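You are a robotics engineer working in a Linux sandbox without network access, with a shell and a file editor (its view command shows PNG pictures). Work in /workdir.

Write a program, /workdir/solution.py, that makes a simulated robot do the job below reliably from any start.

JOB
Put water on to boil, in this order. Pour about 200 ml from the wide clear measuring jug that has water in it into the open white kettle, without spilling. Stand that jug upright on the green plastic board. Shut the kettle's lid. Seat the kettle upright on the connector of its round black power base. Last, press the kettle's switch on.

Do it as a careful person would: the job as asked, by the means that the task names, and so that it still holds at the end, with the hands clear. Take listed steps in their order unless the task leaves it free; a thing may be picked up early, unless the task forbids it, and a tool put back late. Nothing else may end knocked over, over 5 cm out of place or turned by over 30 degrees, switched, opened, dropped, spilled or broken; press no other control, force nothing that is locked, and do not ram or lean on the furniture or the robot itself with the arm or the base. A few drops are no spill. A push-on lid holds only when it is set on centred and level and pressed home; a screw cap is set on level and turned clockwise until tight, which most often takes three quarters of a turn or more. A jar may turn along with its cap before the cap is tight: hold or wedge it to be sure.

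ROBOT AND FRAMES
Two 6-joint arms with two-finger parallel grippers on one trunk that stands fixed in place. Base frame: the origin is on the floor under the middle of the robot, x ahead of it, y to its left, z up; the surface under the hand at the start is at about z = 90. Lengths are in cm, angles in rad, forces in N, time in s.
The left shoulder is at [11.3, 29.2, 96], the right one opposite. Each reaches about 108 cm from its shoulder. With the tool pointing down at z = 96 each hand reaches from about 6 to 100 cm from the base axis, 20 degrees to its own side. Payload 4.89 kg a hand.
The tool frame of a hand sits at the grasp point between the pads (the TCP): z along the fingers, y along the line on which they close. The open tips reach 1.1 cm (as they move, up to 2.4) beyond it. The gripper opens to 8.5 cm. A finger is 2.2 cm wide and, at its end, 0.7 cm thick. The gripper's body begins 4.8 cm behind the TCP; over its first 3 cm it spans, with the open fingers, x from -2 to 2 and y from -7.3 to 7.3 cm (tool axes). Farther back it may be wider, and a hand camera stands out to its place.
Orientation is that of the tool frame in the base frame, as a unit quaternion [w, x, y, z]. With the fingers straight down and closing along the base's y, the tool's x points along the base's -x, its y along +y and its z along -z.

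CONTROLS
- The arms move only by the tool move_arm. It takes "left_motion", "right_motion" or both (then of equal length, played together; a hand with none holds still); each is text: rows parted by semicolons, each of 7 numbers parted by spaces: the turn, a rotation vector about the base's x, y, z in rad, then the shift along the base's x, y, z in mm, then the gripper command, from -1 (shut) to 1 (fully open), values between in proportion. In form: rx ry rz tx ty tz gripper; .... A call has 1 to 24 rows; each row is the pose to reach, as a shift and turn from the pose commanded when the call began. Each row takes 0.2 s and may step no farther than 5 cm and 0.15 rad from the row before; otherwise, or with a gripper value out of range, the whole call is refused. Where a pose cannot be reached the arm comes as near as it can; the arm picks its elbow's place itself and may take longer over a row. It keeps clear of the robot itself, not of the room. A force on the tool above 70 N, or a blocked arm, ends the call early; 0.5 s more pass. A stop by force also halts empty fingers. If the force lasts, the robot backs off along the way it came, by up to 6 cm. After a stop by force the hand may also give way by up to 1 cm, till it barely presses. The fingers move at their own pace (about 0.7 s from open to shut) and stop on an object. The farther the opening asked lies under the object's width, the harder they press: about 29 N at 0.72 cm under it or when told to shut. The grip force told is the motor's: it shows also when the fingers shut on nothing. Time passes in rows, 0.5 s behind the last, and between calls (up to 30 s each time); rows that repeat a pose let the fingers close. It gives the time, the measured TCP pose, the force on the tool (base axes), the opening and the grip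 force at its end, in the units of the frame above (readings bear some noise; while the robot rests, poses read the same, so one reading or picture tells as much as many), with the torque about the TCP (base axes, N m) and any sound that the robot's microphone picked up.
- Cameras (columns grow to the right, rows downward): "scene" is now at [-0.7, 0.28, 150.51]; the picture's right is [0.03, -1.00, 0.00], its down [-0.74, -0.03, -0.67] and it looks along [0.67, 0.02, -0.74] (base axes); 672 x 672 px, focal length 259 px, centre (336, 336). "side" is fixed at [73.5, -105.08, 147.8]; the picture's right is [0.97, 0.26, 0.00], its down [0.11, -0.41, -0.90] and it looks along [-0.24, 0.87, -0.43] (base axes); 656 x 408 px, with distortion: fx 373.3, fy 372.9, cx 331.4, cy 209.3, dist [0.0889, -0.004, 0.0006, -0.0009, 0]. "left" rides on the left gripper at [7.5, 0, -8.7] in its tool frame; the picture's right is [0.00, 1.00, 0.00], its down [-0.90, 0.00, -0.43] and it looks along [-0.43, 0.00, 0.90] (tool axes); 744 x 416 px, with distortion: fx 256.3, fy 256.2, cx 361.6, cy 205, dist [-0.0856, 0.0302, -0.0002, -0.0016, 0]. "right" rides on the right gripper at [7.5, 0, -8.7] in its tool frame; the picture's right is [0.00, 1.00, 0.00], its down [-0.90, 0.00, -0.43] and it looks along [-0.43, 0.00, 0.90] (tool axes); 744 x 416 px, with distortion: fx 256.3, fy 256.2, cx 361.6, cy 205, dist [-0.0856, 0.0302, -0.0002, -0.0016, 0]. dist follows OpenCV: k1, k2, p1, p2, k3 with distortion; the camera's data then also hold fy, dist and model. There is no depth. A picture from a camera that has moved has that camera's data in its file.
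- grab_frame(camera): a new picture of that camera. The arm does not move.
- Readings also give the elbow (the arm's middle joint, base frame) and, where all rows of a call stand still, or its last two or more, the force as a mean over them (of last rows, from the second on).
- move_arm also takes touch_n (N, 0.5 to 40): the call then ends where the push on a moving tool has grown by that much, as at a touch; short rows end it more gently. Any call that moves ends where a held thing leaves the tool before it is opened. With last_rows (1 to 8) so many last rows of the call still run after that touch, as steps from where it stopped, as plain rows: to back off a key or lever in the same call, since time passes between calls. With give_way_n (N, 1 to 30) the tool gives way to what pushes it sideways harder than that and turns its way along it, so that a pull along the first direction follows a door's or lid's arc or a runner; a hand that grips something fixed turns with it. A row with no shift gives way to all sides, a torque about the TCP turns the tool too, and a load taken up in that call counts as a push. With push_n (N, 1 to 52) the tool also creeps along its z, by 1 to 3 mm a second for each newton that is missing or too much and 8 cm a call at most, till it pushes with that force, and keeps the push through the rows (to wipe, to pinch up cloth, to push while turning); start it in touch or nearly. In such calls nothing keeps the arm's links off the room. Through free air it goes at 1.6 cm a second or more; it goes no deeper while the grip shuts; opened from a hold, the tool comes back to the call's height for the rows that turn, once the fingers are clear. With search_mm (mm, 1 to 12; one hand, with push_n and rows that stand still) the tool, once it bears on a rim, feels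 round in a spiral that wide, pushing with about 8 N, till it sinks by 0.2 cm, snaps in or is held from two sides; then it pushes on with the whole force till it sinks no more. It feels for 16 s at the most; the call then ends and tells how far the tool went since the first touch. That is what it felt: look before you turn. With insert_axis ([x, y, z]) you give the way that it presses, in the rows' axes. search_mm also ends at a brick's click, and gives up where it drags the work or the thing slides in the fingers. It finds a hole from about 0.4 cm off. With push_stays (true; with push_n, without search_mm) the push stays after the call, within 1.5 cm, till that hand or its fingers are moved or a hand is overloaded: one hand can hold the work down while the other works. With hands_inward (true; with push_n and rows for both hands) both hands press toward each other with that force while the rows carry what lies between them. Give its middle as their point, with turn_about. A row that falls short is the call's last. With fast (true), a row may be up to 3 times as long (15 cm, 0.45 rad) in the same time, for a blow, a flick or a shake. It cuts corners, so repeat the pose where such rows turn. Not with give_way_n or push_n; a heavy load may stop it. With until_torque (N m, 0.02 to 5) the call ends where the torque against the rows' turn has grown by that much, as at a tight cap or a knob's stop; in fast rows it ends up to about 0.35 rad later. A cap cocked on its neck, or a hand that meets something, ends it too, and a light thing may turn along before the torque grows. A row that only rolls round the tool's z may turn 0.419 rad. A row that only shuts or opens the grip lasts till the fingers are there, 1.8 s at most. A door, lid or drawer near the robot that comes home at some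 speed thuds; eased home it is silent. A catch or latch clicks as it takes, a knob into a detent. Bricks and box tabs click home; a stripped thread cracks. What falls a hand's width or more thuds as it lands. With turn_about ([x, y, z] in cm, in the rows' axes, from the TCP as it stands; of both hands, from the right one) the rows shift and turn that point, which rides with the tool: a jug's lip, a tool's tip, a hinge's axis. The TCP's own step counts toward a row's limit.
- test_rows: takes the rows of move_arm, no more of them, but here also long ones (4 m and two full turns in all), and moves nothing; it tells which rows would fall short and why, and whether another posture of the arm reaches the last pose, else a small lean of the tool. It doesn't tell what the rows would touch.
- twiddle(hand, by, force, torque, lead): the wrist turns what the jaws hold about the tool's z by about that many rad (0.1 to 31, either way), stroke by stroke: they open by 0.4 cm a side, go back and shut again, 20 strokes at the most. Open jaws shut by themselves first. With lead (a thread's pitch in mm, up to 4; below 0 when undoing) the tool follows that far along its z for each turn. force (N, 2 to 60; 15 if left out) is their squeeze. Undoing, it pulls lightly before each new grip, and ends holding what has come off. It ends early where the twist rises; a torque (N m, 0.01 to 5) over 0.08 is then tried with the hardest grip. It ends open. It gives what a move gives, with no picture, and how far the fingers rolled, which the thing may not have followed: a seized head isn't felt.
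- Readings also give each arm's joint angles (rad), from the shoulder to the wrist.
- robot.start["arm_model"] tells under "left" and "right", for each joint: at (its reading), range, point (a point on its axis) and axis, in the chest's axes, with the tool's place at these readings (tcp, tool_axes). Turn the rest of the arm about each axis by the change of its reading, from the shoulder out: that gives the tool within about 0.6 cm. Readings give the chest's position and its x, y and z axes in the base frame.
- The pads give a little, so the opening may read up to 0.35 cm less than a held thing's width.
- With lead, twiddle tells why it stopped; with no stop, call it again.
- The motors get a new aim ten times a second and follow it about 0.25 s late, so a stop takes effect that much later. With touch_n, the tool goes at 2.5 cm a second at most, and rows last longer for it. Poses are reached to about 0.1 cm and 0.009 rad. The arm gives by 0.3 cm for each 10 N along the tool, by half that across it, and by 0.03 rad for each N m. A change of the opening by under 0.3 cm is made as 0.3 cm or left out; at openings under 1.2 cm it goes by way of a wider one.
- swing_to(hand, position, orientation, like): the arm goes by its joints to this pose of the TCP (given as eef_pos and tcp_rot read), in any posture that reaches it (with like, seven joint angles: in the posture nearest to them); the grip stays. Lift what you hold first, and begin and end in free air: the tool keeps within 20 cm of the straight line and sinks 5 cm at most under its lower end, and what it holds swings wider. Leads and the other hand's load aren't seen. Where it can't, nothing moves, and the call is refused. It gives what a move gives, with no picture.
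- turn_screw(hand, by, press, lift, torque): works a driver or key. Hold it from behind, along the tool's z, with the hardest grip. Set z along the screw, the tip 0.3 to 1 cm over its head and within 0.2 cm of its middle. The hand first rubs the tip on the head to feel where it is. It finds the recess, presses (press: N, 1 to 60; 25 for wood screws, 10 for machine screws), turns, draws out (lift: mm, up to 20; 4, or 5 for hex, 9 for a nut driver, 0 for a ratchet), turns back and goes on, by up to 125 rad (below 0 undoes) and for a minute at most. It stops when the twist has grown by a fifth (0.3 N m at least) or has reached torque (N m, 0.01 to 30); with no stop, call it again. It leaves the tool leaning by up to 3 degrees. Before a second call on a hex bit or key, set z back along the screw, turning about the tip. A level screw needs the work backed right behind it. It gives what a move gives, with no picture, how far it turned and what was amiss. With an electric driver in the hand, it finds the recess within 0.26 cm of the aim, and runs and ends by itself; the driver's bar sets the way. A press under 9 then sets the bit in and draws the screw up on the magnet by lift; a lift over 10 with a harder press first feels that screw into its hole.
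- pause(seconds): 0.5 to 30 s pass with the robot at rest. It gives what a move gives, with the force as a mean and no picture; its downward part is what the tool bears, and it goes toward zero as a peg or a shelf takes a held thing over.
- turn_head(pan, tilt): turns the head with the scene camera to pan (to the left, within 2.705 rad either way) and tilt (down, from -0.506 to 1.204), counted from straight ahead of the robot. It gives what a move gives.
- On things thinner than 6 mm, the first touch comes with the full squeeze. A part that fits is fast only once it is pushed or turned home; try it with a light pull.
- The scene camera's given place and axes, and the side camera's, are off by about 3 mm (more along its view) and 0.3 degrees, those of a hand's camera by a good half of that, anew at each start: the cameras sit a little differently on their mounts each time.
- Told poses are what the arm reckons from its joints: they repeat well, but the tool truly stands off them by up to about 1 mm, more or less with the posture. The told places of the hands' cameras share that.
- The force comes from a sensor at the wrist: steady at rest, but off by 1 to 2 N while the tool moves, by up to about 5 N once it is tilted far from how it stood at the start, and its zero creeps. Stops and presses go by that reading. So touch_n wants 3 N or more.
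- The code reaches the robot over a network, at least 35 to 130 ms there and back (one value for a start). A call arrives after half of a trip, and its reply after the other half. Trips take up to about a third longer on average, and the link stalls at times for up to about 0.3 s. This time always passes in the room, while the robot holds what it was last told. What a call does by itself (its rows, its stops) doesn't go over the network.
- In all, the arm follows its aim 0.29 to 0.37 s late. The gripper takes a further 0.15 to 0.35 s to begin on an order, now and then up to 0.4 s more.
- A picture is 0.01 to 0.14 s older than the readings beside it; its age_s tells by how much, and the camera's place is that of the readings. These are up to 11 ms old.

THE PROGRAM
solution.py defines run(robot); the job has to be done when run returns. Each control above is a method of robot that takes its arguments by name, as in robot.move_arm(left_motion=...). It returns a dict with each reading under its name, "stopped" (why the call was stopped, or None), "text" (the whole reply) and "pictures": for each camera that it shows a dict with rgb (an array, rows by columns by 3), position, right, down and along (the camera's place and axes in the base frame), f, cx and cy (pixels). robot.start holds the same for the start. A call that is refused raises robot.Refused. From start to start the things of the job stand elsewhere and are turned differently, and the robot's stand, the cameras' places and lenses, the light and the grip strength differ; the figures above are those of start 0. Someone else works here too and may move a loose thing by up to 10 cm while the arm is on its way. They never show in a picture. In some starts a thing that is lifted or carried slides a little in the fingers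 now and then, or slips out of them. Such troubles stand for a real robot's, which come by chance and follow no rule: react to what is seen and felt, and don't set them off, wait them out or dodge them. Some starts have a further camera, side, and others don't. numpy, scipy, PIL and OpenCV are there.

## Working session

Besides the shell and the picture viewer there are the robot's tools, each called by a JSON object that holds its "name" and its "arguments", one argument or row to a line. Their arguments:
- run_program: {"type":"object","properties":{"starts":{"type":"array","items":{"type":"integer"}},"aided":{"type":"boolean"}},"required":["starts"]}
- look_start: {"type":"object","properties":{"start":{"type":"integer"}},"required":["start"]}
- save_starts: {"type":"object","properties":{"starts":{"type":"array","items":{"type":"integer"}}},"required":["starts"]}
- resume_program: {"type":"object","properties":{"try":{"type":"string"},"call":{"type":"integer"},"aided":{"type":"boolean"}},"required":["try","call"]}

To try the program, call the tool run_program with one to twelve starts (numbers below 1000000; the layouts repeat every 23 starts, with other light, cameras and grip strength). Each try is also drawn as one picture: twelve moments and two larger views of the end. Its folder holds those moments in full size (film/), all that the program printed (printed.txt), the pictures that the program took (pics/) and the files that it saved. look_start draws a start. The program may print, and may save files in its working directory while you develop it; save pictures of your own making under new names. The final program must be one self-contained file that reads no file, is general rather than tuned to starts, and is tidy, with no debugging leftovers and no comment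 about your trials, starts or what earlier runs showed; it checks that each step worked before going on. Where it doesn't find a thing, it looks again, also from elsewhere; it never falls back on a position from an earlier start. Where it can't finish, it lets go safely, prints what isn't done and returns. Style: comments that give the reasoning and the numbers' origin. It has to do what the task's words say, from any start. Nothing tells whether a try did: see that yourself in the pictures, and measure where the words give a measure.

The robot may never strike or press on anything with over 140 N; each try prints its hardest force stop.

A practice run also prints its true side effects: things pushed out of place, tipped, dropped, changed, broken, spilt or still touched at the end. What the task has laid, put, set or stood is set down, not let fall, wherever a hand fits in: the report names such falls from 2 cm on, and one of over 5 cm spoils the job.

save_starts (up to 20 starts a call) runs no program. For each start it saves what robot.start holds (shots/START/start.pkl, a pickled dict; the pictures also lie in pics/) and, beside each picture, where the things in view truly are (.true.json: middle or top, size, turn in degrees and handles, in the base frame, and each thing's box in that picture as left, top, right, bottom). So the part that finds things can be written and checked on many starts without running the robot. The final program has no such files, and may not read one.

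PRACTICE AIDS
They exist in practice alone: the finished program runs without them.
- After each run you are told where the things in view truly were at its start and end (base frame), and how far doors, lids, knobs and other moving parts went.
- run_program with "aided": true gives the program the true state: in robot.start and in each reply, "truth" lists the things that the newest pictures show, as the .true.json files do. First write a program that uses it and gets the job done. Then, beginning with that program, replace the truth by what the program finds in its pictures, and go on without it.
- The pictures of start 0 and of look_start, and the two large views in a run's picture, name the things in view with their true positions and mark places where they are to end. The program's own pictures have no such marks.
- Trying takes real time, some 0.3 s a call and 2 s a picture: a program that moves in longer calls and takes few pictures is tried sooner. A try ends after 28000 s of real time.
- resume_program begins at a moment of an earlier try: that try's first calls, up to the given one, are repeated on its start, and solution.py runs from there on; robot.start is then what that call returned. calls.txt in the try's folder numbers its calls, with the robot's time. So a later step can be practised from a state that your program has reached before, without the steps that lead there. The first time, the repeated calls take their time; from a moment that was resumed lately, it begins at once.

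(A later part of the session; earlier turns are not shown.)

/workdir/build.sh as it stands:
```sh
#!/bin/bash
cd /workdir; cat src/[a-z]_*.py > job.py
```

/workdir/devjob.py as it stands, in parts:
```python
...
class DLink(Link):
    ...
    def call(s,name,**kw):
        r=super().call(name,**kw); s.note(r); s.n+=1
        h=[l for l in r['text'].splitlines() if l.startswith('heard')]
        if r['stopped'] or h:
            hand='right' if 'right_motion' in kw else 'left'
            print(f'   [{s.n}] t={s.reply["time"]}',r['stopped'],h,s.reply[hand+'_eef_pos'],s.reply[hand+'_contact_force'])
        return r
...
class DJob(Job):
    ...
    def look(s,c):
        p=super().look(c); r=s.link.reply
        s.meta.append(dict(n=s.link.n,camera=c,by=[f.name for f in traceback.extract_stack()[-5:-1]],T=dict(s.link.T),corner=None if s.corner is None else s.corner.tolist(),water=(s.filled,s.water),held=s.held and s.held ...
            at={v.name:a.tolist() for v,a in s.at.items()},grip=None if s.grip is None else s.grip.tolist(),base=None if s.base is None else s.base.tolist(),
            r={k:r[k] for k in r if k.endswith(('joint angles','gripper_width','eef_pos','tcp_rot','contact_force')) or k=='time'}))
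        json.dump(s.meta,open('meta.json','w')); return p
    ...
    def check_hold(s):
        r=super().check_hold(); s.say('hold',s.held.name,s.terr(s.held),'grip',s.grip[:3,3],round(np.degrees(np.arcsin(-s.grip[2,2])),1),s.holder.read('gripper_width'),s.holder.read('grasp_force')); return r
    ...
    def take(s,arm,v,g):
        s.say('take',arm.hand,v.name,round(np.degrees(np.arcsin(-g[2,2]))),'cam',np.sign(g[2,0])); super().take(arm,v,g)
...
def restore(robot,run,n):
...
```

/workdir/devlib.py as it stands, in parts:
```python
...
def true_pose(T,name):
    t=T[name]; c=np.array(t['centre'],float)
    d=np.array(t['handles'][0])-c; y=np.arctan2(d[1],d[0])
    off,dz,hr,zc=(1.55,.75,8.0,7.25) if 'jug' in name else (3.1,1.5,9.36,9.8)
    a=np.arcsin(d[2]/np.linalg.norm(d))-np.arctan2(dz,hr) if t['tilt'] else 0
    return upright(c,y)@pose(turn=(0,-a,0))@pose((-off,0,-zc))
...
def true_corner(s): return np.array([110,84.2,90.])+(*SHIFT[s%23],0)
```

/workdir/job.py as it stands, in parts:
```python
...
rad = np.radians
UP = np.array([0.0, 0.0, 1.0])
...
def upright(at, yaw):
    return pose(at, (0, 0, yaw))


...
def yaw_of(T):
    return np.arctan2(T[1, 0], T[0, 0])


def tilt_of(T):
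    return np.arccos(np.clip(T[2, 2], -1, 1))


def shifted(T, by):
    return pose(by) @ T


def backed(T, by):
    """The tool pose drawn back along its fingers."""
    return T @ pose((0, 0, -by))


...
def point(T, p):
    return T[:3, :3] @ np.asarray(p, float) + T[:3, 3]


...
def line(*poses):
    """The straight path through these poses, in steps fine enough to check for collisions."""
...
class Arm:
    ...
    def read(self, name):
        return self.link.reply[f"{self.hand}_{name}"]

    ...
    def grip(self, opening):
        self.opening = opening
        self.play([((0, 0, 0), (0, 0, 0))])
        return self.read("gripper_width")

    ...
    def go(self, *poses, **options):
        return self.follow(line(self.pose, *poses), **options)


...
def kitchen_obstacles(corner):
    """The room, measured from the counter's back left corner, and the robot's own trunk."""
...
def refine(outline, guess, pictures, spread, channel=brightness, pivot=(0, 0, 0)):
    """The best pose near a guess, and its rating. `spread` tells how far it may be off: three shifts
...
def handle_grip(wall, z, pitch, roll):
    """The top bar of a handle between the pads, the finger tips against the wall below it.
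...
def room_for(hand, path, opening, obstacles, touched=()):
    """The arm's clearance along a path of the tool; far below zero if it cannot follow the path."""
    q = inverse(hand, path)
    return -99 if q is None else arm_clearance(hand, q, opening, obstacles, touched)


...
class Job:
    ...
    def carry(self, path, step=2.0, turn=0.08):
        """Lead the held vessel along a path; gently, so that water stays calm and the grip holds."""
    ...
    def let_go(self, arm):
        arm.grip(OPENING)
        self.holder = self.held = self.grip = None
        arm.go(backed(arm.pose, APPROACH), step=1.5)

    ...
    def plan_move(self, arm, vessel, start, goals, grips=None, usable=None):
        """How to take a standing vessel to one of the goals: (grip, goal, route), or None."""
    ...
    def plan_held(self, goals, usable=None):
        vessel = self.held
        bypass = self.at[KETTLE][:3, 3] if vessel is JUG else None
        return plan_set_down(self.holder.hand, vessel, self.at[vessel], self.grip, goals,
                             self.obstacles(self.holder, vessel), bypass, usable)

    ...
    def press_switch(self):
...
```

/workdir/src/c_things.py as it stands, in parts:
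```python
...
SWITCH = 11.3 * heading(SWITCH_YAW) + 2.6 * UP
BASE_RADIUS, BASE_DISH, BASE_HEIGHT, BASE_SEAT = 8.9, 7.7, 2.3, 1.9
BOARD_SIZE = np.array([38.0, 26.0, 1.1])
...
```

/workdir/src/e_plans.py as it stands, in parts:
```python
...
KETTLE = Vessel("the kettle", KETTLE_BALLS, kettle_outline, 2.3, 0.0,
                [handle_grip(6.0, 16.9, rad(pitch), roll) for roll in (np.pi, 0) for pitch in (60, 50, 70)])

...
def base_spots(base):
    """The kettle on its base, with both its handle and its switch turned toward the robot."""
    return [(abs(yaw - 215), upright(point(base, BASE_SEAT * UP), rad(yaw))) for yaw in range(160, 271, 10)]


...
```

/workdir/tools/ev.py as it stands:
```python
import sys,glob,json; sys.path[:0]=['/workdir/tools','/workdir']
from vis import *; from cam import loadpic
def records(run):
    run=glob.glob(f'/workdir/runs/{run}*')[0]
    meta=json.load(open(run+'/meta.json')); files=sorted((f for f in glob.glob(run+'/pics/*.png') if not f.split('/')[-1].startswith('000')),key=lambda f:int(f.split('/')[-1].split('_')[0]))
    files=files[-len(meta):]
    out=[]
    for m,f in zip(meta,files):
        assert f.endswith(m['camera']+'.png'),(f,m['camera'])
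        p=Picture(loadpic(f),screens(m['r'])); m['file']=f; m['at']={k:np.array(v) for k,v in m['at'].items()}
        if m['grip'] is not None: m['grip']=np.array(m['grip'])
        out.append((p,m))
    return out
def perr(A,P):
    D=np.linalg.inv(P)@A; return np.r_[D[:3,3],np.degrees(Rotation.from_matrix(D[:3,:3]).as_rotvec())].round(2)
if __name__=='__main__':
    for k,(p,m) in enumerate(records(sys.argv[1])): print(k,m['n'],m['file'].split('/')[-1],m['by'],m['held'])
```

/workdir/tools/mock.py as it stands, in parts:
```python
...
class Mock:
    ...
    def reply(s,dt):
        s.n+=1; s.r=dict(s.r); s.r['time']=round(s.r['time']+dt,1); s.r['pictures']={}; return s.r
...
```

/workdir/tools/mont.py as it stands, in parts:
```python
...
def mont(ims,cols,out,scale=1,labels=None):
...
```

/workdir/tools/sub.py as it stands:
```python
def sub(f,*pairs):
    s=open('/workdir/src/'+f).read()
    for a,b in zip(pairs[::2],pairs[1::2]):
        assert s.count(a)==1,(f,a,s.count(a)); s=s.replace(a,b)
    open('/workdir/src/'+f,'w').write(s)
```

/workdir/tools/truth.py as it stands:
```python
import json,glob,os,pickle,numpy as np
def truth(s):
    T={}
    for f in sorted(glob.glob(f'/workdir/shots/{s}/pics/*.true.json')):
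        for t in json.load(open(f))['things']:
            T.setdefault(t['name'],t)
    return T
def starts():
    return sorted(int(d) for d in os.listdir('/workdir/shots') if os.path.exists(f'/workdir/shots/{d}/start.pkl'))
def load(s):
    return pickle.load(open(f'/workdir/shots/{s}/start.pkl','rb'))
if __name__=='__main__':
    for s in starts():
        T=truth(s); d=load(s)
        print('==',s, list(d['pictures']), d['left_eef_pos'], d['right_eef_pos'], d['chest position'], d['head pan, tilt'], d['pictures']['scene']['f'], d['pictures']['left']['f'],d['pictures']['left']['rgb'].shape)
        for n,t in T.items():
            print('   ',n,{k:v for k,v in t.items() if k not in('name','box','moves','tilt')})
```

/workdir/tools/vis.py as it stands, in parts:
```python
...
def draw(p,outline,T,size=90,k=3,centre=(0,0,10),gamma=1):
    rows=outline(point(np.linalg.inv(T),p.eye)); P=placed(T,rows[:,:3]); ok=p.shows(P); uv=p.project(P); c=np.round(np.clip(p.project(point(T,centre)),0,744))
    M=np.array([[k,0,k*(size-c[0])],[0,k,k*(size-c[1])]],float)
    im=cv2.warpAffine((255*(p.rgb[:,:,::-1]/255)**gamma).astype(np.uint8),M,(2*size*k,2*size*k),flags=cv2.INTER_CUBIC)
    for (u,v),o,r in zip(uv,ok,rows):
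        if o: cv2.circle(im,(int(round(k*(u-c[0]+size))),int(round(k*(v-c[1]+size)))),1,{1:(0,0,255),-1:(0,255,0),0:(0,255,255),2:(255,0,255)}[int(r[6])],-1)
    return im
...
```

{"name": "resume_program", "arguments": {
  "try": "runs/010_start3",
  "call": 63,
  "aided": true
}}

```text
start 3: the program ran to its end; ended at 310 s after 81 calls; force stops 0; side effects: none; picture: runs/012_start3/film.png
truly, at the start (base frame, cm): measuring jug middle [49.2, 14.1, 97.2], turned -67.0 degrees; kettle middle [47.4, 53.6, 99.8], turned 67.0 degrees; plastic board middle [50.2, -29.0, 90.5], turned -90.0 degrees; kettle lid middle [48.2, 55.6, 115.6], turned to 81.8 degrees (shut 0.0, open 82.0); kettle base middle [98.6, 11.1, 91.1], turned 163.0 degrees; kettle switch middle [57.3, 52.1, 92.2], turned to 0.0 degrees (shut 0.0, open 14.0)
truly, at the end (base frame, cm): measuring jug middle [49.0, -28.6, 98.3], turned 166.0 degrees; kettle middle [46.8, 53.1, 99.8], turned 67.0 degrees; plastic board middle [50.2, -29.0, 90.5], turned -90.0 degrees; kettle lid middle [45.6, 50.5, 109.9], turned to -0.0 degrees (shut 0.0, open 82.0); kettle base middle [98.6, 11.1, 91.1], turned 163.0 degrees; kettle switch middle [56.6, 51.5, 92.2], turned to 0.0 degrees (shut 0.0, open 14.0); dish cloth middle [74.5, 47.7, 90.4], its own corners [[65.0, 57.2, 90.3], [65.1, 38.3, 90.4], [84.0, 38.6, 90.3], [83.7, 56.9, 90.3]], 100% lying open; kitchen scale middle [78.0, 73.0, 90.9], turned -87.0 degrees; blender speed dial middle [88.7, 47.0, 98.5], turned to 0.0 degrees (shut 0.0, open 120.0); mug of coffee middle [74.0, 26.5, 94.7], turned -120.0 degrees
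truly, parts that move: kettle lid turns from 0 (shut) to 82 (open) degrees: 81.8 at the start, -0 to 81.8 on the way, -0 at the end; kettle switch turns from 0 (shut) to 14 (open) degrees: 0 at the start, 0 to 0 on the way, 0 at the end; dial turns from 0 (shut) to 355 (open) degrees: 0 at the start, 0 to 0 on the way, 0 at the end; top drawer slides from 0 (shut) to 420 (open) mm: 0 at the start, 0 to 0 on the way, 0 at the end; kitchen scale tare button slides from 0 (shut) to 2 (open) mm: -0 at the start, -0 to -0 on the way, -0 at the end; blender speed dial turns from 0 (shut) to 120 (open) degrees: 0 at the start, 0 to 0 on the way, 0 at the end
45.93 50.67 90.  ] tilt 0.0 grip [10.33 -0.08 20.16] 63.8 4.49 0.0 [-2.0, 0.1, -0.9] 0.23
GRIP 62 16.2 6.0
   in 256.2 [45.93 50.67 90.  ] tilt 0.0 grip [ 8.11  0.01 16.18] 62.0 4.49 0.1 [-1.8, 0.0, -0.1] 0.2
   shut 258.4 [45.93 50.67 90.  ] tilt 0.0 grip [ 8.1  -0.   16.14] 62.2 2.41 19.1 [-0.2, -0.2, -0.3] 0.34
   lifted 261.4 [46.02 50.96 94.94] tilt 1.2 grip [ 8.14 -0.08 16.11] 60.9 2.38 20.4 [-2.4, 0.2, -11.6] 0.7
   moved 266.2 [45.99 50.87 94.94] tilt 1.2 grip [ 8.17  0.01 16.17] 60.9 2.38 19.8 [-2.1, 0.0, -11.5] 0.74
   moved 270.0 [46.31 51.15 94.78] tilt 2.4 grip [ 8.17  0.05 16.16] 59.7 2.38 19.8 [-1.9, 0.8, -11.1] 0.66
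   leant back 272.4 [45.1  48.85 96.08] tilt 6.1 grip [ 8.33  0.01 16.16] 50.4 2.38 20.8 [-2.2, -0.4, -9.6] 0.96
   over 274.4 [46.54 52.35 90.88] tilt 7.4 grip [ 8.88 -0.07 16.26] 42.6 2.41 19.3 [-1.5, 2.3, -3.6] 0.24
   [63] t=278.0 stopped in row 15 (left hand): the force on the tool changed by as much as was asked; the commanded pose now lies on the row's line, as far along as the tool got [] [49.36, 58.37, 106.2] [-1.8, 1.1, -5.5]
   down 278.0 [45.61 50.18 90.  ] tilt 0.0 grip [ 9.01  0.   16.2 ] 50.2 2.44 18.4 [-1.8, 1.1, -5.5] 0.28
   off 281.9 [45.73 50.17 90.  ] tilt 0.0 grip [12.18 -0.03 20.  ] 50.2 4.49 0.0 [-2.4, 0.3, -1.4] 0.27
GRIP 50 15.2 6.3
   in 287.4 [45.73 50.17 90.  ] tilt 0.0 grip [ 8.55 -0.02 15.17] 49.9 4.49 0.1 [-2.2, 0.3, -0.4] 0.25
   shut 288.9 [45.73 50.17 90.  ] tilt 0.0 grip [ 8.55 -0.01 15.19] 49.9 2.28 10.6 [-2.0, -0.2, -0.8] 0.26
   lifted 291.6 [48.17 55.59 92.53] tilt 19.9 grip [ 8.52 -0.02 15.62] 29.9 2.28 12.7 [-2.1, -0.7, -10.7] 0.35
   moved 295.4 [48.73 56.58 92.88] tilt 23.5 grip [ 8.52  0.04 15.6 ] 26.0 2.31 11.0 [-0.7, 3.4, 1.8] 0.29
   moved 299.4 [48.74 56.61 92.98] tilt 23.7 grip [ 8.6   0.1  15.51] 25.6 2.31 10.9 [-0.5, 3.9, 2.7] 0.23
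   leant back 301.9 [47.73 54.09 92.13] tilt 15.1 grip [ 8.56  0.11 15.84] 17.6 2.31 14.1 [-2.8, -0.6, -11.7] 0.54
   over 303.6 [46.   50.94 91.55] tilt 3.1 grip [ 8.57  0.05 15.9 ] 14.7 2.31 15.7 [-3.0, -1.1, -12.1] 0.57
   [79] t=307.2 stopped in row 15 (left hand): the force on the tool changed by as much as was asked; the commanded pose now lies on the row's line, as far along as the tool got [] [48.96, 58.11, 105.85] [-3.3, -1.4, -9.7]
   down 307.2 [45.57 50.25 90.  ] tilt 0.0 grip [ 8.56 -0.   15.85] 16.4 2.31 14.3 [-3.3, -1.4, -9.7] 0.32
   off 310.0 [45.57 50.25 90.  ] tilt 0.0 grip [13.25 -0.03 17.31] 17.3 4.52 0.1 [-3.1, -1.4, -1.6] 0.18
```

```bash
cd /workdir; sed 's/the force on the tool changed.*tool got//' $(ls -d runs/* | tail -1)/printed.txt | cut -c1-200
```

```text
GRIP 72 16.6 6.0
   in 169.9 [46.17 50.75 90.  ] tilt 0.0 grip [ 7.75 -0.01 16.61] 72.0 4.52 0.0 [-1.4, 0.6, -0.1] 0.2
   shut 172.1 [46.17 50.75 90.  ] tilt 0.0 grip [ 7.77 -0.04 16.65] 71.9 2.31 20.2 [-0.1, 1.4, 1.1] 0.34
   lifted 174.8 [46.23 51.04 94.74] tilt 1.1 grip [ 7.84  0.01 16.72] 71.3 2.31 20.7 [-1.2, 0.6, -11.6] 0.57
   moved 178.6 [46.26 51.26 94.71] tilt 1.8 grip [ 7.86 -0.01 16.67] 70.3 2.31 20.4 [-1.2, 0.7, -11.2] 0.59
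   moved 182.4 [46.43 51.45 94.68] tilt 2.5 grip [ 7.79 -0.01 16.71] 69.9 2.31 21.1 [-1.8, 0.8, -10.9] 0.64
   leant back 184.9 [44.86 48.   96.61] tilt 10.3 grip [ 7.98 -0.04 16.66] 65.1 2.31 20.8 [-2.4, 0.4, -10.8] 0.83
   over 186.7 [47.05 52.45 91.06] tilt 8.2 grip [ 8.6   0.05 16.82] 55.3 2.31 20.9 [-0.9, 2.4, -2.4] 0.26
   [15] t=189.3 stopped in row 10 (left hand):  [] [49.41, 58.06, 107.65] [-2.3, -0.4, -8.8]
   down 189.3 [46.4  50.94 90.35] tilt 3.1 grip [ 8.66  0.01 16.86] 59.8 2.31 20.7 [-2.3, -0.4, -8.8] 0.22
   off 192.5 [46.07 50.55 90.  ] tilt 0.0 grip [10.29 -0.03 22.14] 64.9 4.49 0.0 [-2.0, 0.4, -0.7] 0.27
GRIP 80 16.6 6.0
   in 198.6 [46.07 50.55 90.  ] tilt 0.0 grip [ 7.54  0.05 16.61] 79.9 4.49 0.1 [-0.6, 0.2, 0.2] 0.08
   shut 200.7 [46.07 50.55 90.  ] tilt 0.0 grip [ 7.57  0.01 16.6 ] 79.8 2.31 21.0 [0.9, 1.2, -0.2] 0.21
   lifted 203.5 [46.22 50.75 94.87] tilt 0.6 grip [ 7.54  0.03 16.62] 79.5 2.31 20.5 [-1.0, -0.1, -11.7] 0.64
   moved 207.3 [46.08 50.77 94.87] tilt 0.6 grip [ 7.52 -0.02 16.6 ] 79.4 2.31 20.8 [-0.9, 0.5, -10.5] 0.6
   moved 211.1 [46.26 50.94 94.84] tilt 1.2 grip [ 7.54 -0.01 16.61] 79.0 2.31 20.1 [-1.1, 0.6, -10.9] 0.6
   leant back 213.7 [44.34 46.63 97.61] tilt 15.7 grip [ 7.65  0.01 16.65] 78.2 2.31 20.4 [-2.3, 0.9, -11.4] 0.78
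   over 215.6 [46.19 50.75 91.87] tilt 0.6 grip [ 7.64  0.03 16.65] 77.3 2.31 20.8 [-0.7, 0.8, -10.8] 0.64
   [31] t=219.3 stopped in row 16 (left hand):  [] [49.18, 57.59, 106.65] [-1.3, 0.7, -8.5]
   down 219.3 [46.13 50.67 90.  ] tilt 0.0 grip [ 7.56  0.04 16.65] 77.3 2.31 20.9 [-1.3, 0.7, -8.5] 0.49
   off 222.1 [46.03 50.67 90.  ] tilt 0.0 grip [ 8.56 -0.06 21.52] 78.0 4.49 0.1 [-1.1, 0.5, -0.6] 0.16
GRIP 72 15.8 6.1
   in 227.4 [46.03 50.67 90.  ] tilt 0.0 grip [ 7.82 -0.06 15.81] 71.8 4.49 0.1 [-1.4, 0.3, -0.2] 0.2
   shut 229.6 [46.03 50.67 90.  ] tilt 0.0 grip [ 7.85 -0.06 15.8 ] 72.2 2.24 20.5 [-0.5, 0.6, 0.3] 0.22
   lifted 232.3 [46.17 50.65 95.  ] tilt 0.0 grip [ 7.9  -0.02 15.83] 71.9 2.24 20.2 [-1.8, 0.4, -11.6] 0.64
   moved 236.2 [46.17 50.65 95.  ] tilt 0.0 grip [ 7.91 -0.04 15.86] 71.9 2.24 20.3 [-1.1, 0.6, -11.0] 0.64
   moved 240.0 [46.17 50.75 95.  ] tilt 0.0 grip [ 7.86 -0.06 15.82] 71.9 2.24 20.2 [-1.3, 0.9, -10.7] 0.62
   leant back 242.5 [45.02 48.09 96.76] tilt 9.7 grip [ 8.17 -0.06 15.66] 63.9 2.21 19.9 [-2.5, 0.6, -11.5] 0.79
   over 244.4 [46.03 50.56 92.13] tilt 0.6 grip [ 8.13 -0.04 15.64] 63.9 2.21 20.1 [-2.1, 0.3, -11.6] 0.76
   [47] t=248.1 stopped in row 16 (left hand):  [] [49.36, 58.2, 105.65] [-2.0, 0.0, -9.0]
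   down 248.1 [46.07 50.65 90.  ] tilt 0.0 grip [ 8.23 -0.03 15.65] 63.3 2.21 19.8 [-2.0, 0.0, -9.0] 0.63
   off 250.9 [45.93 50.67 90.  ] tilt 0.0 grip [10.33 -0.08 20.16] 63.8 4.49 0.0 [-2.0, 0.1, -0.9] 0.23
GRIP 62 16.2 6.0
   in 256.2 [45.93 50.67 90.  ] tilt 0.0 grip [ 8.11  0.01 16.18] 62.0 4.49 0.1 [-1.8, 0.0, -0.1] 0.2
   shut 258.4 [45.93 50.67 90.  ] tilt 0.0 grip [ 8.1  -0.   16.14] 62.2 2.41 19.1 [-0.2, -0.2, -0.3] 0.34
   lifted 261.4 [46.02 50.96 94.94] tilt 1.2 grip [ 8.14 -0.08 16.11] 60.9 2.38 20.4 [-2.4, 0.2, -11.6] 0.7
   moved 266.2 [45.99 50.87 94.94] tilt 1.2 grip [ 8.17  0.01 16.17] 60.9 2.38 19.8 [-2.1, 0.0, -11.5] 0.74
   moved 270.0 [46.31 51.15 94.78] tilt 2.4 grip [ 8.17  0.05 16.16] 59.7 2.38 19.8 [-1.9, 0.8, -11.1] 0.66
   leant back 272.4 [45.1  48.85 96.08] tilt 6.1 grip [ 8.33  0.01 16.16] 50.4 2.38 20.8 [-2.2, -0.4, -9.6] 0.96
   over 274.4 [46.54 52.35 90.88] tilt 7.4 grip [ 8.88 -0.07 16.26] 42.6 2.41 19.3 [-1.5, 2.3, -3.6] 0.24
   [63] t=278.0 stopped in row 15 (left hand):  [] [49.36, 58.37, 106.2] [-1.8, 1.1, -5.5]
   down 278.0 [45.61 50.18 90.  ] tilt 0.0 grip [ 9.01  0.   16.2 ] 50.2 2.44 18.4 [-1.8, 1.1, -5.5] 0.28
   off 281.9 [45.73 50.17 90.  ] tilt 0.0 grip [12.18 -0.03 20.  ] 50.2 4.49 0.0 [-2.4, 0.3, -1.4] 0.27
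GRIP 50 15.2 6.3
   in 287.4 [45.73 50.17 90.  ] tilt 0.0 grip [ 8.55 -0.02 15.17] 49.9 4.49 0.1 [-2.2, 0.3, -0.4] 0.25
   shut 288.9 [45.73 50.17 90.  ] tilt 0.0 grip [ 8.55 -0.01 15.19] 49.9 2.28 10.6 [-2.0, -0.2, -0.8] 0.26
   lifted 291.6 [48.17 55.59 92.53] tilt 19.9 grip [ 8.52 -0.02 15.62] 29.9 2.28 12.7 [-2.1, -0.7, -10.7] 0.35
   moved 295.4 [48.73 56.58 92.88] tilt 23.5 grip [ 8.52  0.04 15.6 ] 26.0 2.31 11.0 [-0.7, 3.4, 1.8] 0.29
   moved 299.4 [48.74 56.61 92.98] tilt 23.7 grip [ 8.6   0.1  15.51] 25.6 2.31 10.9 [-0.5, 3.9, 2.7] 0.23
   leant back 301.9 [47.73 54.09 92.13] tilt 15.1 grip [ 8.56  0.11 15.84] 17.6 2.31 14.1 [-2.8, -0.6, -11.7] 0.54
   over 303.6 [46.   50.94 91.55] tilt 3.1 grip [ 8.57  0.05 15.9 ] 14.7 2.31 15.7 [-3.0, -1.1, -12.1] 0.57
   [79] t=307.2 stopped in row 15 (left hand):  [] [48.96, 58.11, 105.85] [-3.3, -1.4, -9.7]
   down 307.2 [45.57 50.25 90.  ] tilt 0.0 grip [ 8.56 -0.   15.85] 16.4 2.31 14.3 [-3.3, -1.4, -9.7] 0.32
   off 310.0 [45.57 50.25 90.  ] tilt 0.0 grip [13.25 -0.03 17.31] 17.3 4.52 0.1 [-3.1, -1.4, -1.6] 0.18
```

```bash
cd /workdir; cat tools/planstat.py | head -60; cat > /tmp/t.py <<'E'
import sys; sys.path[:0]=['/workdir/tools']
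from ev import *
for s in [0,1,2,3,4,28,6,9,10,11,13,14,15,16,17,18,19,20,21,22]:
    T=truth(s); 
    if 'kettle base' not in T: print(s,'no base'); continue
    b=np.array([*T['kettle base']['centre'][:2],90]); c=true_corner(s); obs=kitchen_obstacles(c); o=[]
    for hand in('left','right'):
      for roll in(np.pi,0):
        best=None
        for pitch in range(84,50,-2):
            g=handle_grip(6.0,16.3,rad(pitch),roll)
            ys=[y for y in range(120,290,10) if room_for(hand,line(backed(upright(b+1.6*UP,rad(y))@g,4),upright(b+1.6*UP,rad(y))@g,upright(b+4.6*UP,rad(y))@g),4.5,obs)>.7]
            if ys: best=(pitch,ys[0],ys[-1]); break
        o.append(best)
    print(s,b[:2],(b-c)[:2],o)
E
OMP_NUM_THREADS=1 python /tmp/t.py
```

```text
import sys,time; sys.path[:0]=['/workdir/tools','/workdir']
from truth import *
from devlib import *
def layout(s):
    T=truth(s); b=T['plastic board']
    return true_pose(T,'measuring jug'),true_pose(T,'kettle'),np.r_[T['kettle base']['centre'][:2],90],upright((*b['centre'][:2],91.1),rad(b['yaw'])),true_corner(s)
def rnd(d):
    sh=np.r_[d.uniform(-5,5,2),0]
    while 1:
        j=np.array([d.uniform(39,51),d.uniform(-10,14),90]); k=np.array([d.uniform(42,52),d.uniform(19,48),90])
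        if np.linalg.norm(j-k)>22: break
    return upright(j+sh,d.uniform(-np.pi,np.pi)),upright(k+sh,d.uniform(-np.pi,np.pi)),sh+[d.uniform(92,99),d.uniform(4,21),90],upright(sh+(d.uniform(44,49),d.uniform(-41,-34),91.1),rad(d.uniform(-100,-80))),sh+(110,84.2,90)
def test(jug,ket,base,board,corner):
    base=np.r_[base[:2],90]
    obs=kitchen_obstacles(corner)+kettle_obstacles(ket,LID_OPEN); out=[]
    for pitch,g in zip((55,65,45,75),JUG.grips):
        r=room_to_take('left',JUG,jug,g,obs)
        if r<SAFE: out.append(f'{pitch}:take {r:.1f}'); continue
        P=plan_pour('left',shifted(jug,3*UP),g,ket,rad(50),obs)
        if not P: out.append(f'{pitch}:nopour'); continue
        for c,yaw,route in P[:2]:
            b=plan_set_down('left',JUG,route[-1],g,board_spots(board),obs,ket[:3,3])
            if b: break
        if b:
            out.append(f'OK {pitch} n{len(P)} cost {c:.0f} off {np.degrees(wrap(yaw-yaw_of(ket)-np.pi)):.0f} yaw {np.degrees(wrap(yaw)):.0f} minx {route[:,0,3].min():.0f} place {b[0]:.0f} {np.degrees(yaw_of(b[1])):.0f} {np.linalg.norm(b[1][:2,3]-board[:2,3]):.0f}'); break
        out.append(f'{pitch}:noplace')
    obs=kitchen_obstacles(corner)
    for i,g in enumerate(KETTLE.grips):
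        r=room_to_take('left',KETTLE,ket,g,obs)
        if r<SAFE: out.append(f'K{i}:take {r:.1f}'); continue
        b=plan_set_down('left',KETTLE,shifted(ket,3*UP),g,base_spots(base),obs)
        if b: out.append(f'K{i} OK {b[0]:.0f} yaw {np.degrees(yaw_of(b[1]))%360:.0f}'); break
        out.append(f'K{i} noplace')
    return out
if __name__=='__main__':
    L=[(s,layout(s)) for s in starts() if s<23 or s==28] if len(sys.argv)<2 else [(i,rnd(np.random.default_rng(i))) for i in range(int(sys.argv[1]))]
    for s,l in L:
        t=time.time(); o=test(*l)
        print(s,np.round(l[0][:2,3]),round(np.degrees(yaw_of(l[0]))),np.round(l[1][:2,3]),round(np.degrees(yaw_of(l[1]))),o,round(time.time()-t,1),flush=True)
0 [98.9 17.9] [-11.1 -66.3] [(74, 170, 170), (72, 190, 190), None, None]
1 [97.3 11.8] [-12.7 -72.4] [(76, 170, 170), (74, 160, 180), (56, 200, 220), (56, 220, 220)]
2 [93.6  4.2] [-11.4 -80. ] [(78, 150, 170), (78, 150, 150), (70, 190, 200), (70, 190, 190)]
3 [98.6 11.1] [-16.4 -78.1] [(74, 160, 170), (74, 160, 160), (54, 200, 210), None]
4 [98.   3.8] [-17.  -75.4] [(70, 150, 160), (70, 150, 150), (64, 200, 210), (64, 210, 210)]
28 [98.9 15.8] [-11.1 -63.4] [(72, 180, 180), (72, 180, 180), None, None]
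6 [92.8 11.2] [-17.2 -78. ] [(84, 150, 170), (84, 150, 160), (66, 210, 220), (66, 220, 220)]
9 [97.6  7.5] [-12.4 -76.7] [(74, 160, 160), (74, 160, 160), (60, 200, 220), (60, 210, 220)]
10 [97.5 14.1] [-13.5 -69.1] [(78, 160, 170), (78, 160, 160), (54, 210, 210), (52, 220, 220)]
11 [91.6  3.5] [-13.4 -75.7] [(80, 170, 170), (78, 180, 180), (74, 190, 220), (74, 190, 220)]
13 [98.2 17.7] [-12.3 -66.5] [(76, 170, 180), (74, 190, 190), None, None]
14 [103.3  17.6] [-11.7 -66.6] [(68, 170, 180), (64, 190, 190), None, None]
15 [92.2  6.4] [-17.8 -72.8] [(82, 150, 170), (82, 150, 150), (72, 210, 210), (72, 210, 210)]
16 [94.9  1.1] [-15.1 -78.1] [(74, 150, 160), (74, 150, 150), (72, 200, 210), (72, 210, 210)]
17 [90.5  7.4] [-14.5 -76.8] [(84, 160, 180), (84, 180, 180), (74, 210, 210), (74, 210, 210)]
18 [95.5  3.7] [-14.5 -75.5] [(74, 150, 170), (74, 150, 150), (68, 200, 220), (68, 210, 220)]
19 [95.1  6. ] [-14.9 -78.2] [(76, 150, 170), (76, 150, 150), (66, 200, 210), (66, 210, 210)]
20 [97.6 26.3] [-12.4 -62.9] [(78, 190, 190), (78, 190, 190), None, None]
21 [96.1 21.4] [-13.9 -67.8] [(82, 170, 190), (82, 190, 190), None, None]
22 [96.8 11.4] [-13.2 -72.8] [(76, 160, 180), (76, 160, 180), (58, 200, 220), (58, 220, 220)]
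```

```bash
cd /workdir; grep "search the power" runs/010_start*/printed.txt; cat > /tmp/t.py <<'E'
import sys; sys.path[:0]=['/workdir/tools']
from ev import *
ims=[]
for s in (0,1,2,3):
    for p,m in records(f'010_start{s}'):
        if 'find_base' in m['by']:
            B=upright((*m['T']['kettle base']['centre'][:2],90),0); F,r=refine(base_outline,B,[p],(.4,.4,0,0,0,0)); print(s,perr(F,B),r,np.linalg.norm(p.eye-B[:3,3]),p.eye)
            a=draw(p,base_outline,F,80,3,(0,0,1),.55); b=draw(p,lambda e:np.zeros((0,8)),F,80,3,(0,0,1),.55); ims+=[b,a]
mont(ims[::2]+ims[1::2],len(ims)//2,'/workdir/viz/m1.png',1)
E
OMP_NUM_THREADS=1 python /tmp/t.py
```

```text
runs/010_start0/printed.txt:[56] t=146.7   search the power base 1 [98.74 17.42 90.  ] 0 rated 0.23
runs/010_start1/printed.txt:[56] t=144.3   search the power base 1 [97.2  12.11 90.  ] 0 rated 0.29
runs/010_start2/printed.txt:[61] t=176.4   search the power base 1 [93.43  3.89 90.  ] 0 rated 0.27
runs/010_start3/printed.txt:[57] t=145.7   search the power base 1 [98.25 11.11 90.  ] 0 rated 0.26
0 [-0.17 -0.52  0.    0.    0.    0.  ] 0.22169795155013453 43.38383454698305 [ 74.61   0.03 121.19]
1 [-0.1  0.3  0.   0.   0.   0. ] 0.28550618487178553 40.427014482892496 [ 76.95  13.03 124.91]
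2 [-0.19 -0.32  0.    0.    0.    0.  ] 0.26646051257851106 38.90791950233268 [ 70.62   0.97 121.23]
3 [-0.35  0.01  0.    0.    0.    0.  ] 0.264378566253052 38.88866801524577 [ 76.2   17.09 121.22]
```

View /workdir/viz/m1.png

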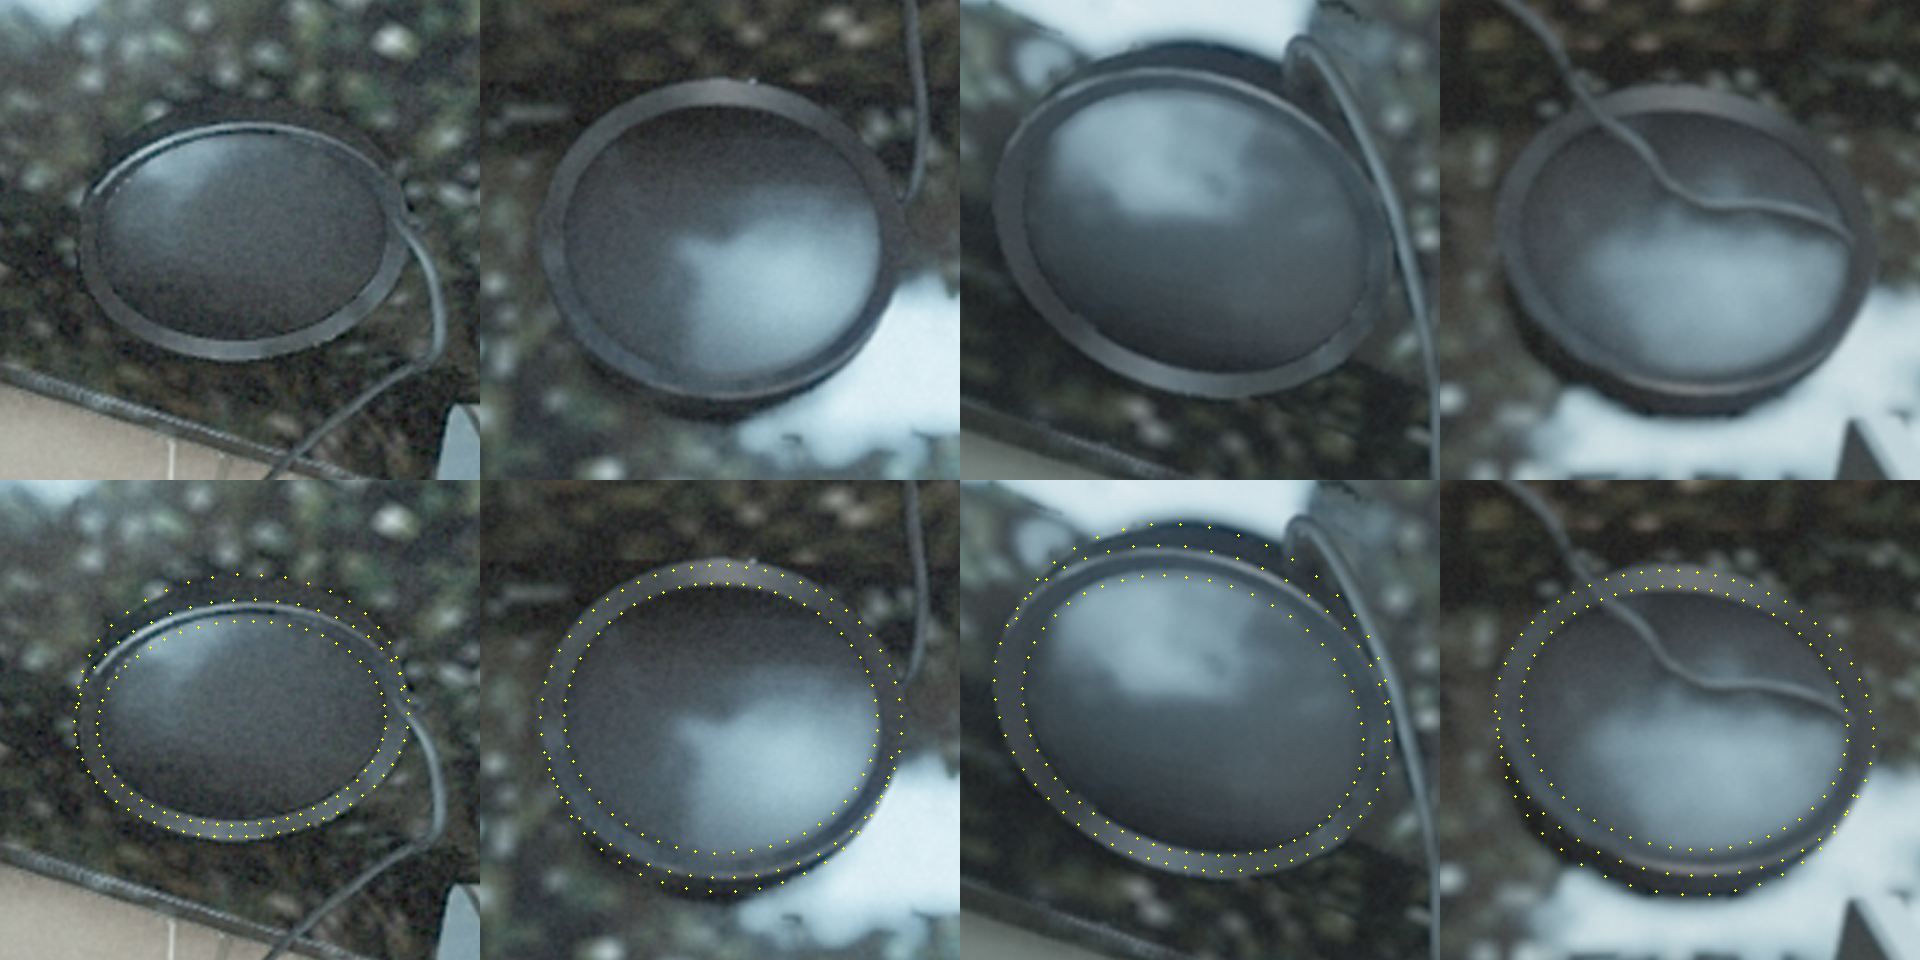

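```bash
cd /workdir; python - <<'E'
import sys; sys.path[:0]=['tools']
from sub import sub
sub('e_plans.py','''[handle_grip(6.0, 16.9, rad(pitch), roll) for roll in (np.pi, 0) for pitch in (60, 50, 70)])''','''[handle_grip(5.85, 16.15, rad(pitch), np.pi) for pitch in (80, 76, 73, 70, 67, 63)])''',
'''return [(abs(yaw - 215), upright(point(base, BASE_SEAT * UP), rad(yaw))) for yaw in range(160, 271, 10)]''','''return [(abs(yaw - 200) / 2, upright(point(base, BASE_SEAT * UP), rad(yaw))) for yaw in range(150, 241, 10)]''')
sub('c_things.py','8.9, 7.7, 2.3, 1.9','8.85, 7.75, 2.3, 1.6')
E
./build.sh; cat > solution.py <<'E'
import sys; sys.path.insert(0,'/workdir')
from devjob import *
def run(robot):
    j=restore(robot,'010_start3',63); arm=j.left
    K=lambda: true_pose(j.link.T,'kettle')
    def show(l):
        P=K(); g=np.linalg.inv(P)@arm.pose; b=j.link.T['kettle base']
        print('  ',l,j.link.reply['time'],P[:3,3]-(*b['centre'][:2],90),'tilt',round(np.degrees(tilt_of(P)),1),'grip',g[:3,3],round(np.degrees(np.arctan2(-g[2,2],-g[0,2])),1),arm.read('gripper_width'),arm.read('contact_force'),arm.read('torque'),b['centre'],b['tilt'],j.link.T['kettle']['foot_top_z'])
        return g
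    j.base=upright((*j.link.T['kettle base']['centre'][:2],90),0)
    j.take(arm,KETTLE,j.plan_move(arm,KETTLE,j.at[KETTLE],base_spots(j.base))[0])
    _,goal,route=j.plan_held(base_spots(j.base)); print(np.degrees(yaw_of(goal)))
    for k in range(0,len(route)-1,10):
        j.carry(route[k:k+11]); show(k); j.check_hold()
    for off in((0,0),(0,1.2),(-2.2,0),(0,0)):
        print('OFFSET',off); g=show('hover'); G=shifted(goal,(*off,0))
        arm.go(shifted(G,2*UP)@g,step=.7); show('over'); arm.go(shifted(G,-2*UP)@g,step=.12,touch_n=11); show('down'); j.look('left')
        arm.grip(4.5); j.link.call('pause',seconds=1); show('open'); j.look('left')
        if off==(0,0) and 'done' in dir(): break
        done=1
        arm.go(K()@j.grip,step=.5); arm.grip(0); arm.go(shifted(arm.pose,3*UP),step=.7)
    j.let_go(arm); j.at[KETTLE]=K(); j.look('left'); j.press_switch(); show('end')
E
```

```text
(no output)
```

{"name": "resume_program", "arguments": {
  "try": "runs/010_start3",
  "call": 63,
  "aided": true
}}

```text
start 3: the program ran to its end; ended at 290 s after 67 calls; force stops 0; side effects: none; picture: runs/013_start3/film.png
truly, at the start (base frame, cm): measuring jug middle [49.2, 14.1, 97.2], turned -67.0 degrees; kettle middle [47.4, 53.6, 99.8], turned 67.0 degrees; plastic board middle [50.2, -29.0, 90.5], turned -90.0 degrees; kettle lid middle [48.2, 55.6, 115.6], turned to 81.8 degrees (shut 0.0, open 82.0); kettle base middle [98.6, 11.1, 91.1], turned 163.0 degrees; kettle switch middle [57.3, 52.1, 92.2], turned to 0.0 degrees (shut 0.0, open 14.0)
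truly, at the end (base frame, cm): measuring jug middle [49.0, -28.6, 98.3], turned 166.0 degrees; kettle middle [95.1, 12.0, 101.7], turned 170.0 degrees; plastic board middle [50.2, -29.0, 90.5], turned -90.0 degrees; kettle lid middle [97.2, 11.6, 111.9], turned to -0.0 degrees (shut 0.0, open 82.0); kettle base middle [98.7, 11.1, 91.1], turned 163.0 degrees; kettle switch middle [95.1, 21.6, 92.9], turned to 14.0 degrees (shut 0.0, open 14.0)
truly, parts that move: kettle lid turns from 0 (shut) to 82 (open) degrees: 81.8 at the start, -0 to 81.8 on the way, -0 at the end; kettle switch turns from 0 (shut) to 14 (open) degrees: 0 at the start, 0 to 14 on the way, 14 at the end; kitchen scale tare button slides from 0 (shut) to 2 (open) mm: -0 at the start, -0 to -0 on the way, -0 at the end; blender speed dial turns from 0 (shut) to 120 (open) degrees: 0 at the start, 0 to 0 on the way, 0 at the end; dial turns from 0 (shut) to 355 (open) degrees: 0 at the start, 0 to 0 on the way, 0 at the end
ET (0, 1.2)
   hover 210.4 [0.66 0.21 4.68] tilt 3.1 grip [ 7.85 -0.07 16.19] 73.2 2.31 [-0.5, -0.6, -12.6] [0.23, 0.61, 0.01] [98.6, 11.1, 91.1] 0 [93.8, 114.8]
   over 212.1 [0.05 1.27 3.6 ] tilt 0.0 grip [ 7.79  0.   16.18] 73.3 2.31 [0.1, 0.1, -11.8] [0.13, 0.54, -0.01] [98.6, 11.1, 91.1] 0 [93.5, 113.3]
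   down 216.6 [0.15 1.23 2.37] tilt 1.2 grip [ 7.82  0.04 16.22] 73.6 2.31 [-4.4, 0.2, -2.8] [0.23, 0.08, 0.1] [98.7, 11.1, 91.1] 0 [92.1, 112.1]
   open 220.8 [0.09 1.07 2.08] tilt 3.1 grip [ 7.49 -0.33 16.87] 74.8 4.49 [-2.6, 0.3, -1.7] [0.07, 0.02, -0.05] [98.7, 11.1, 91.1] 0 [91.3, 112.2]
OFFSET (-2.2, 0)
   hover 226.2 [0.37 1.08 4.64] tilt 2.4 grip [ 7.87 -0.06 15.85] 73.3 2.28 [0.2, -0.3, -11.6] [0.16, 0.65, 0.0] [98.7, 11.1, 91.1] 0 [93.9, 114.6]
   over 228.1 [-2.15  0.05  3.63] tilt 0.6 grip [ 7.85 -0.01 15.86] 73.3 2.28 [0.3, 0.1, -11.5] [0.09, 0.7, -0.01] [98.7, 11.1, 91.1] 0 [93.4, 113.4]
   [38] t=232.3 stopped in row 18 (left hand): the force on the tool changed by as much as was asked; the commanded pose now lies on the row's line, as far along as the tool got [] [88.65, 12.49, 108.15] [0.9, -0.6, -6.8]
   down 232.3 [-1.93  0.04  2.47] tilt 1.3 grip [ 7.88  0.04 15.86] 73.8 2.28 [0.9, -0.6, -6.8] [0.2, 0.28, 0.04] [98.7, 11.1, 91.1] 0 [92.2, 112.1]
   open 237.1 [-2.14  0.11  2.3 ] tilt 0.0 grip [ 8.2  -0.08 15.76] 73.1 4.52 [0.1, -0.6, -0.5] [0.07, 0.03, 0.01] [98.7, 11.1, 91.1] 0 [92.3, 112.0]
OFFSET (0, 0)
   hover 243.2 [-2.05  0.22  5.07] tilt 0.6 grip [ 7.83  0.08 16.18] 71.8 2.31 [-0.1, -0.2, -12.2] [0.11, 0.58, 0.0] [98.7, 11.1, 91.1] 0 [94.9, 114.9]
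   over 245.1 [-0.04  0.1   3.7 ] tilt 0.0 grip [ 7.89  0.07 16.2 ] 71.6 2.31 [0.0, 0.0, -11.4] [0.11, 0.62, 0.0] [98.7, 11.1, 91.1] 0 [93.7, 113.4]
   [48] t=251.2 stopped in row 4 (left hand): the force on the tool changed by as much as was asked; the commanded pose now lies on the row's line, as far along as the tool got [] [90.88, 12.37, 108.35] [-1.7, -0.5, -6.3]
   down 251.2 [ 0.17 -0.04  2.24] tilt 0.7 grip [ 7.91  0.06 16.21] 72.2 2.38 [-1.7, -0.5, -6.3] [0.12, 0.13, 0.0] [98.7, 11.1, 91.1] 0 [92.1, 112.0]
   open 255.3 [0.16 0.27 2.04] tilt 2.5 grip [ 7.49  0.44 16.8 ] 73.4 4.52 [-4.2, -0.3, -1.8] [0.03, 0.01, 0.1] [98.7, 11.1, 91.1] 0 [91.3, 112.1]
   [63] t=281.5 None ['heard: click'] [94.09, 22.73, 95.02] [-0.3, -0.1, 3.5]
   end 290.0 [0.15 0.25 2.15] tilt 4.2 grip [ 67.93 -18.88  47.4 ] 93.9 0.0 [0.0, 0.2, -0.3] [-0.01, 0.04, 0.01] [98.7, 11.1, 91.1] 0 [91.0, 112.3]
```

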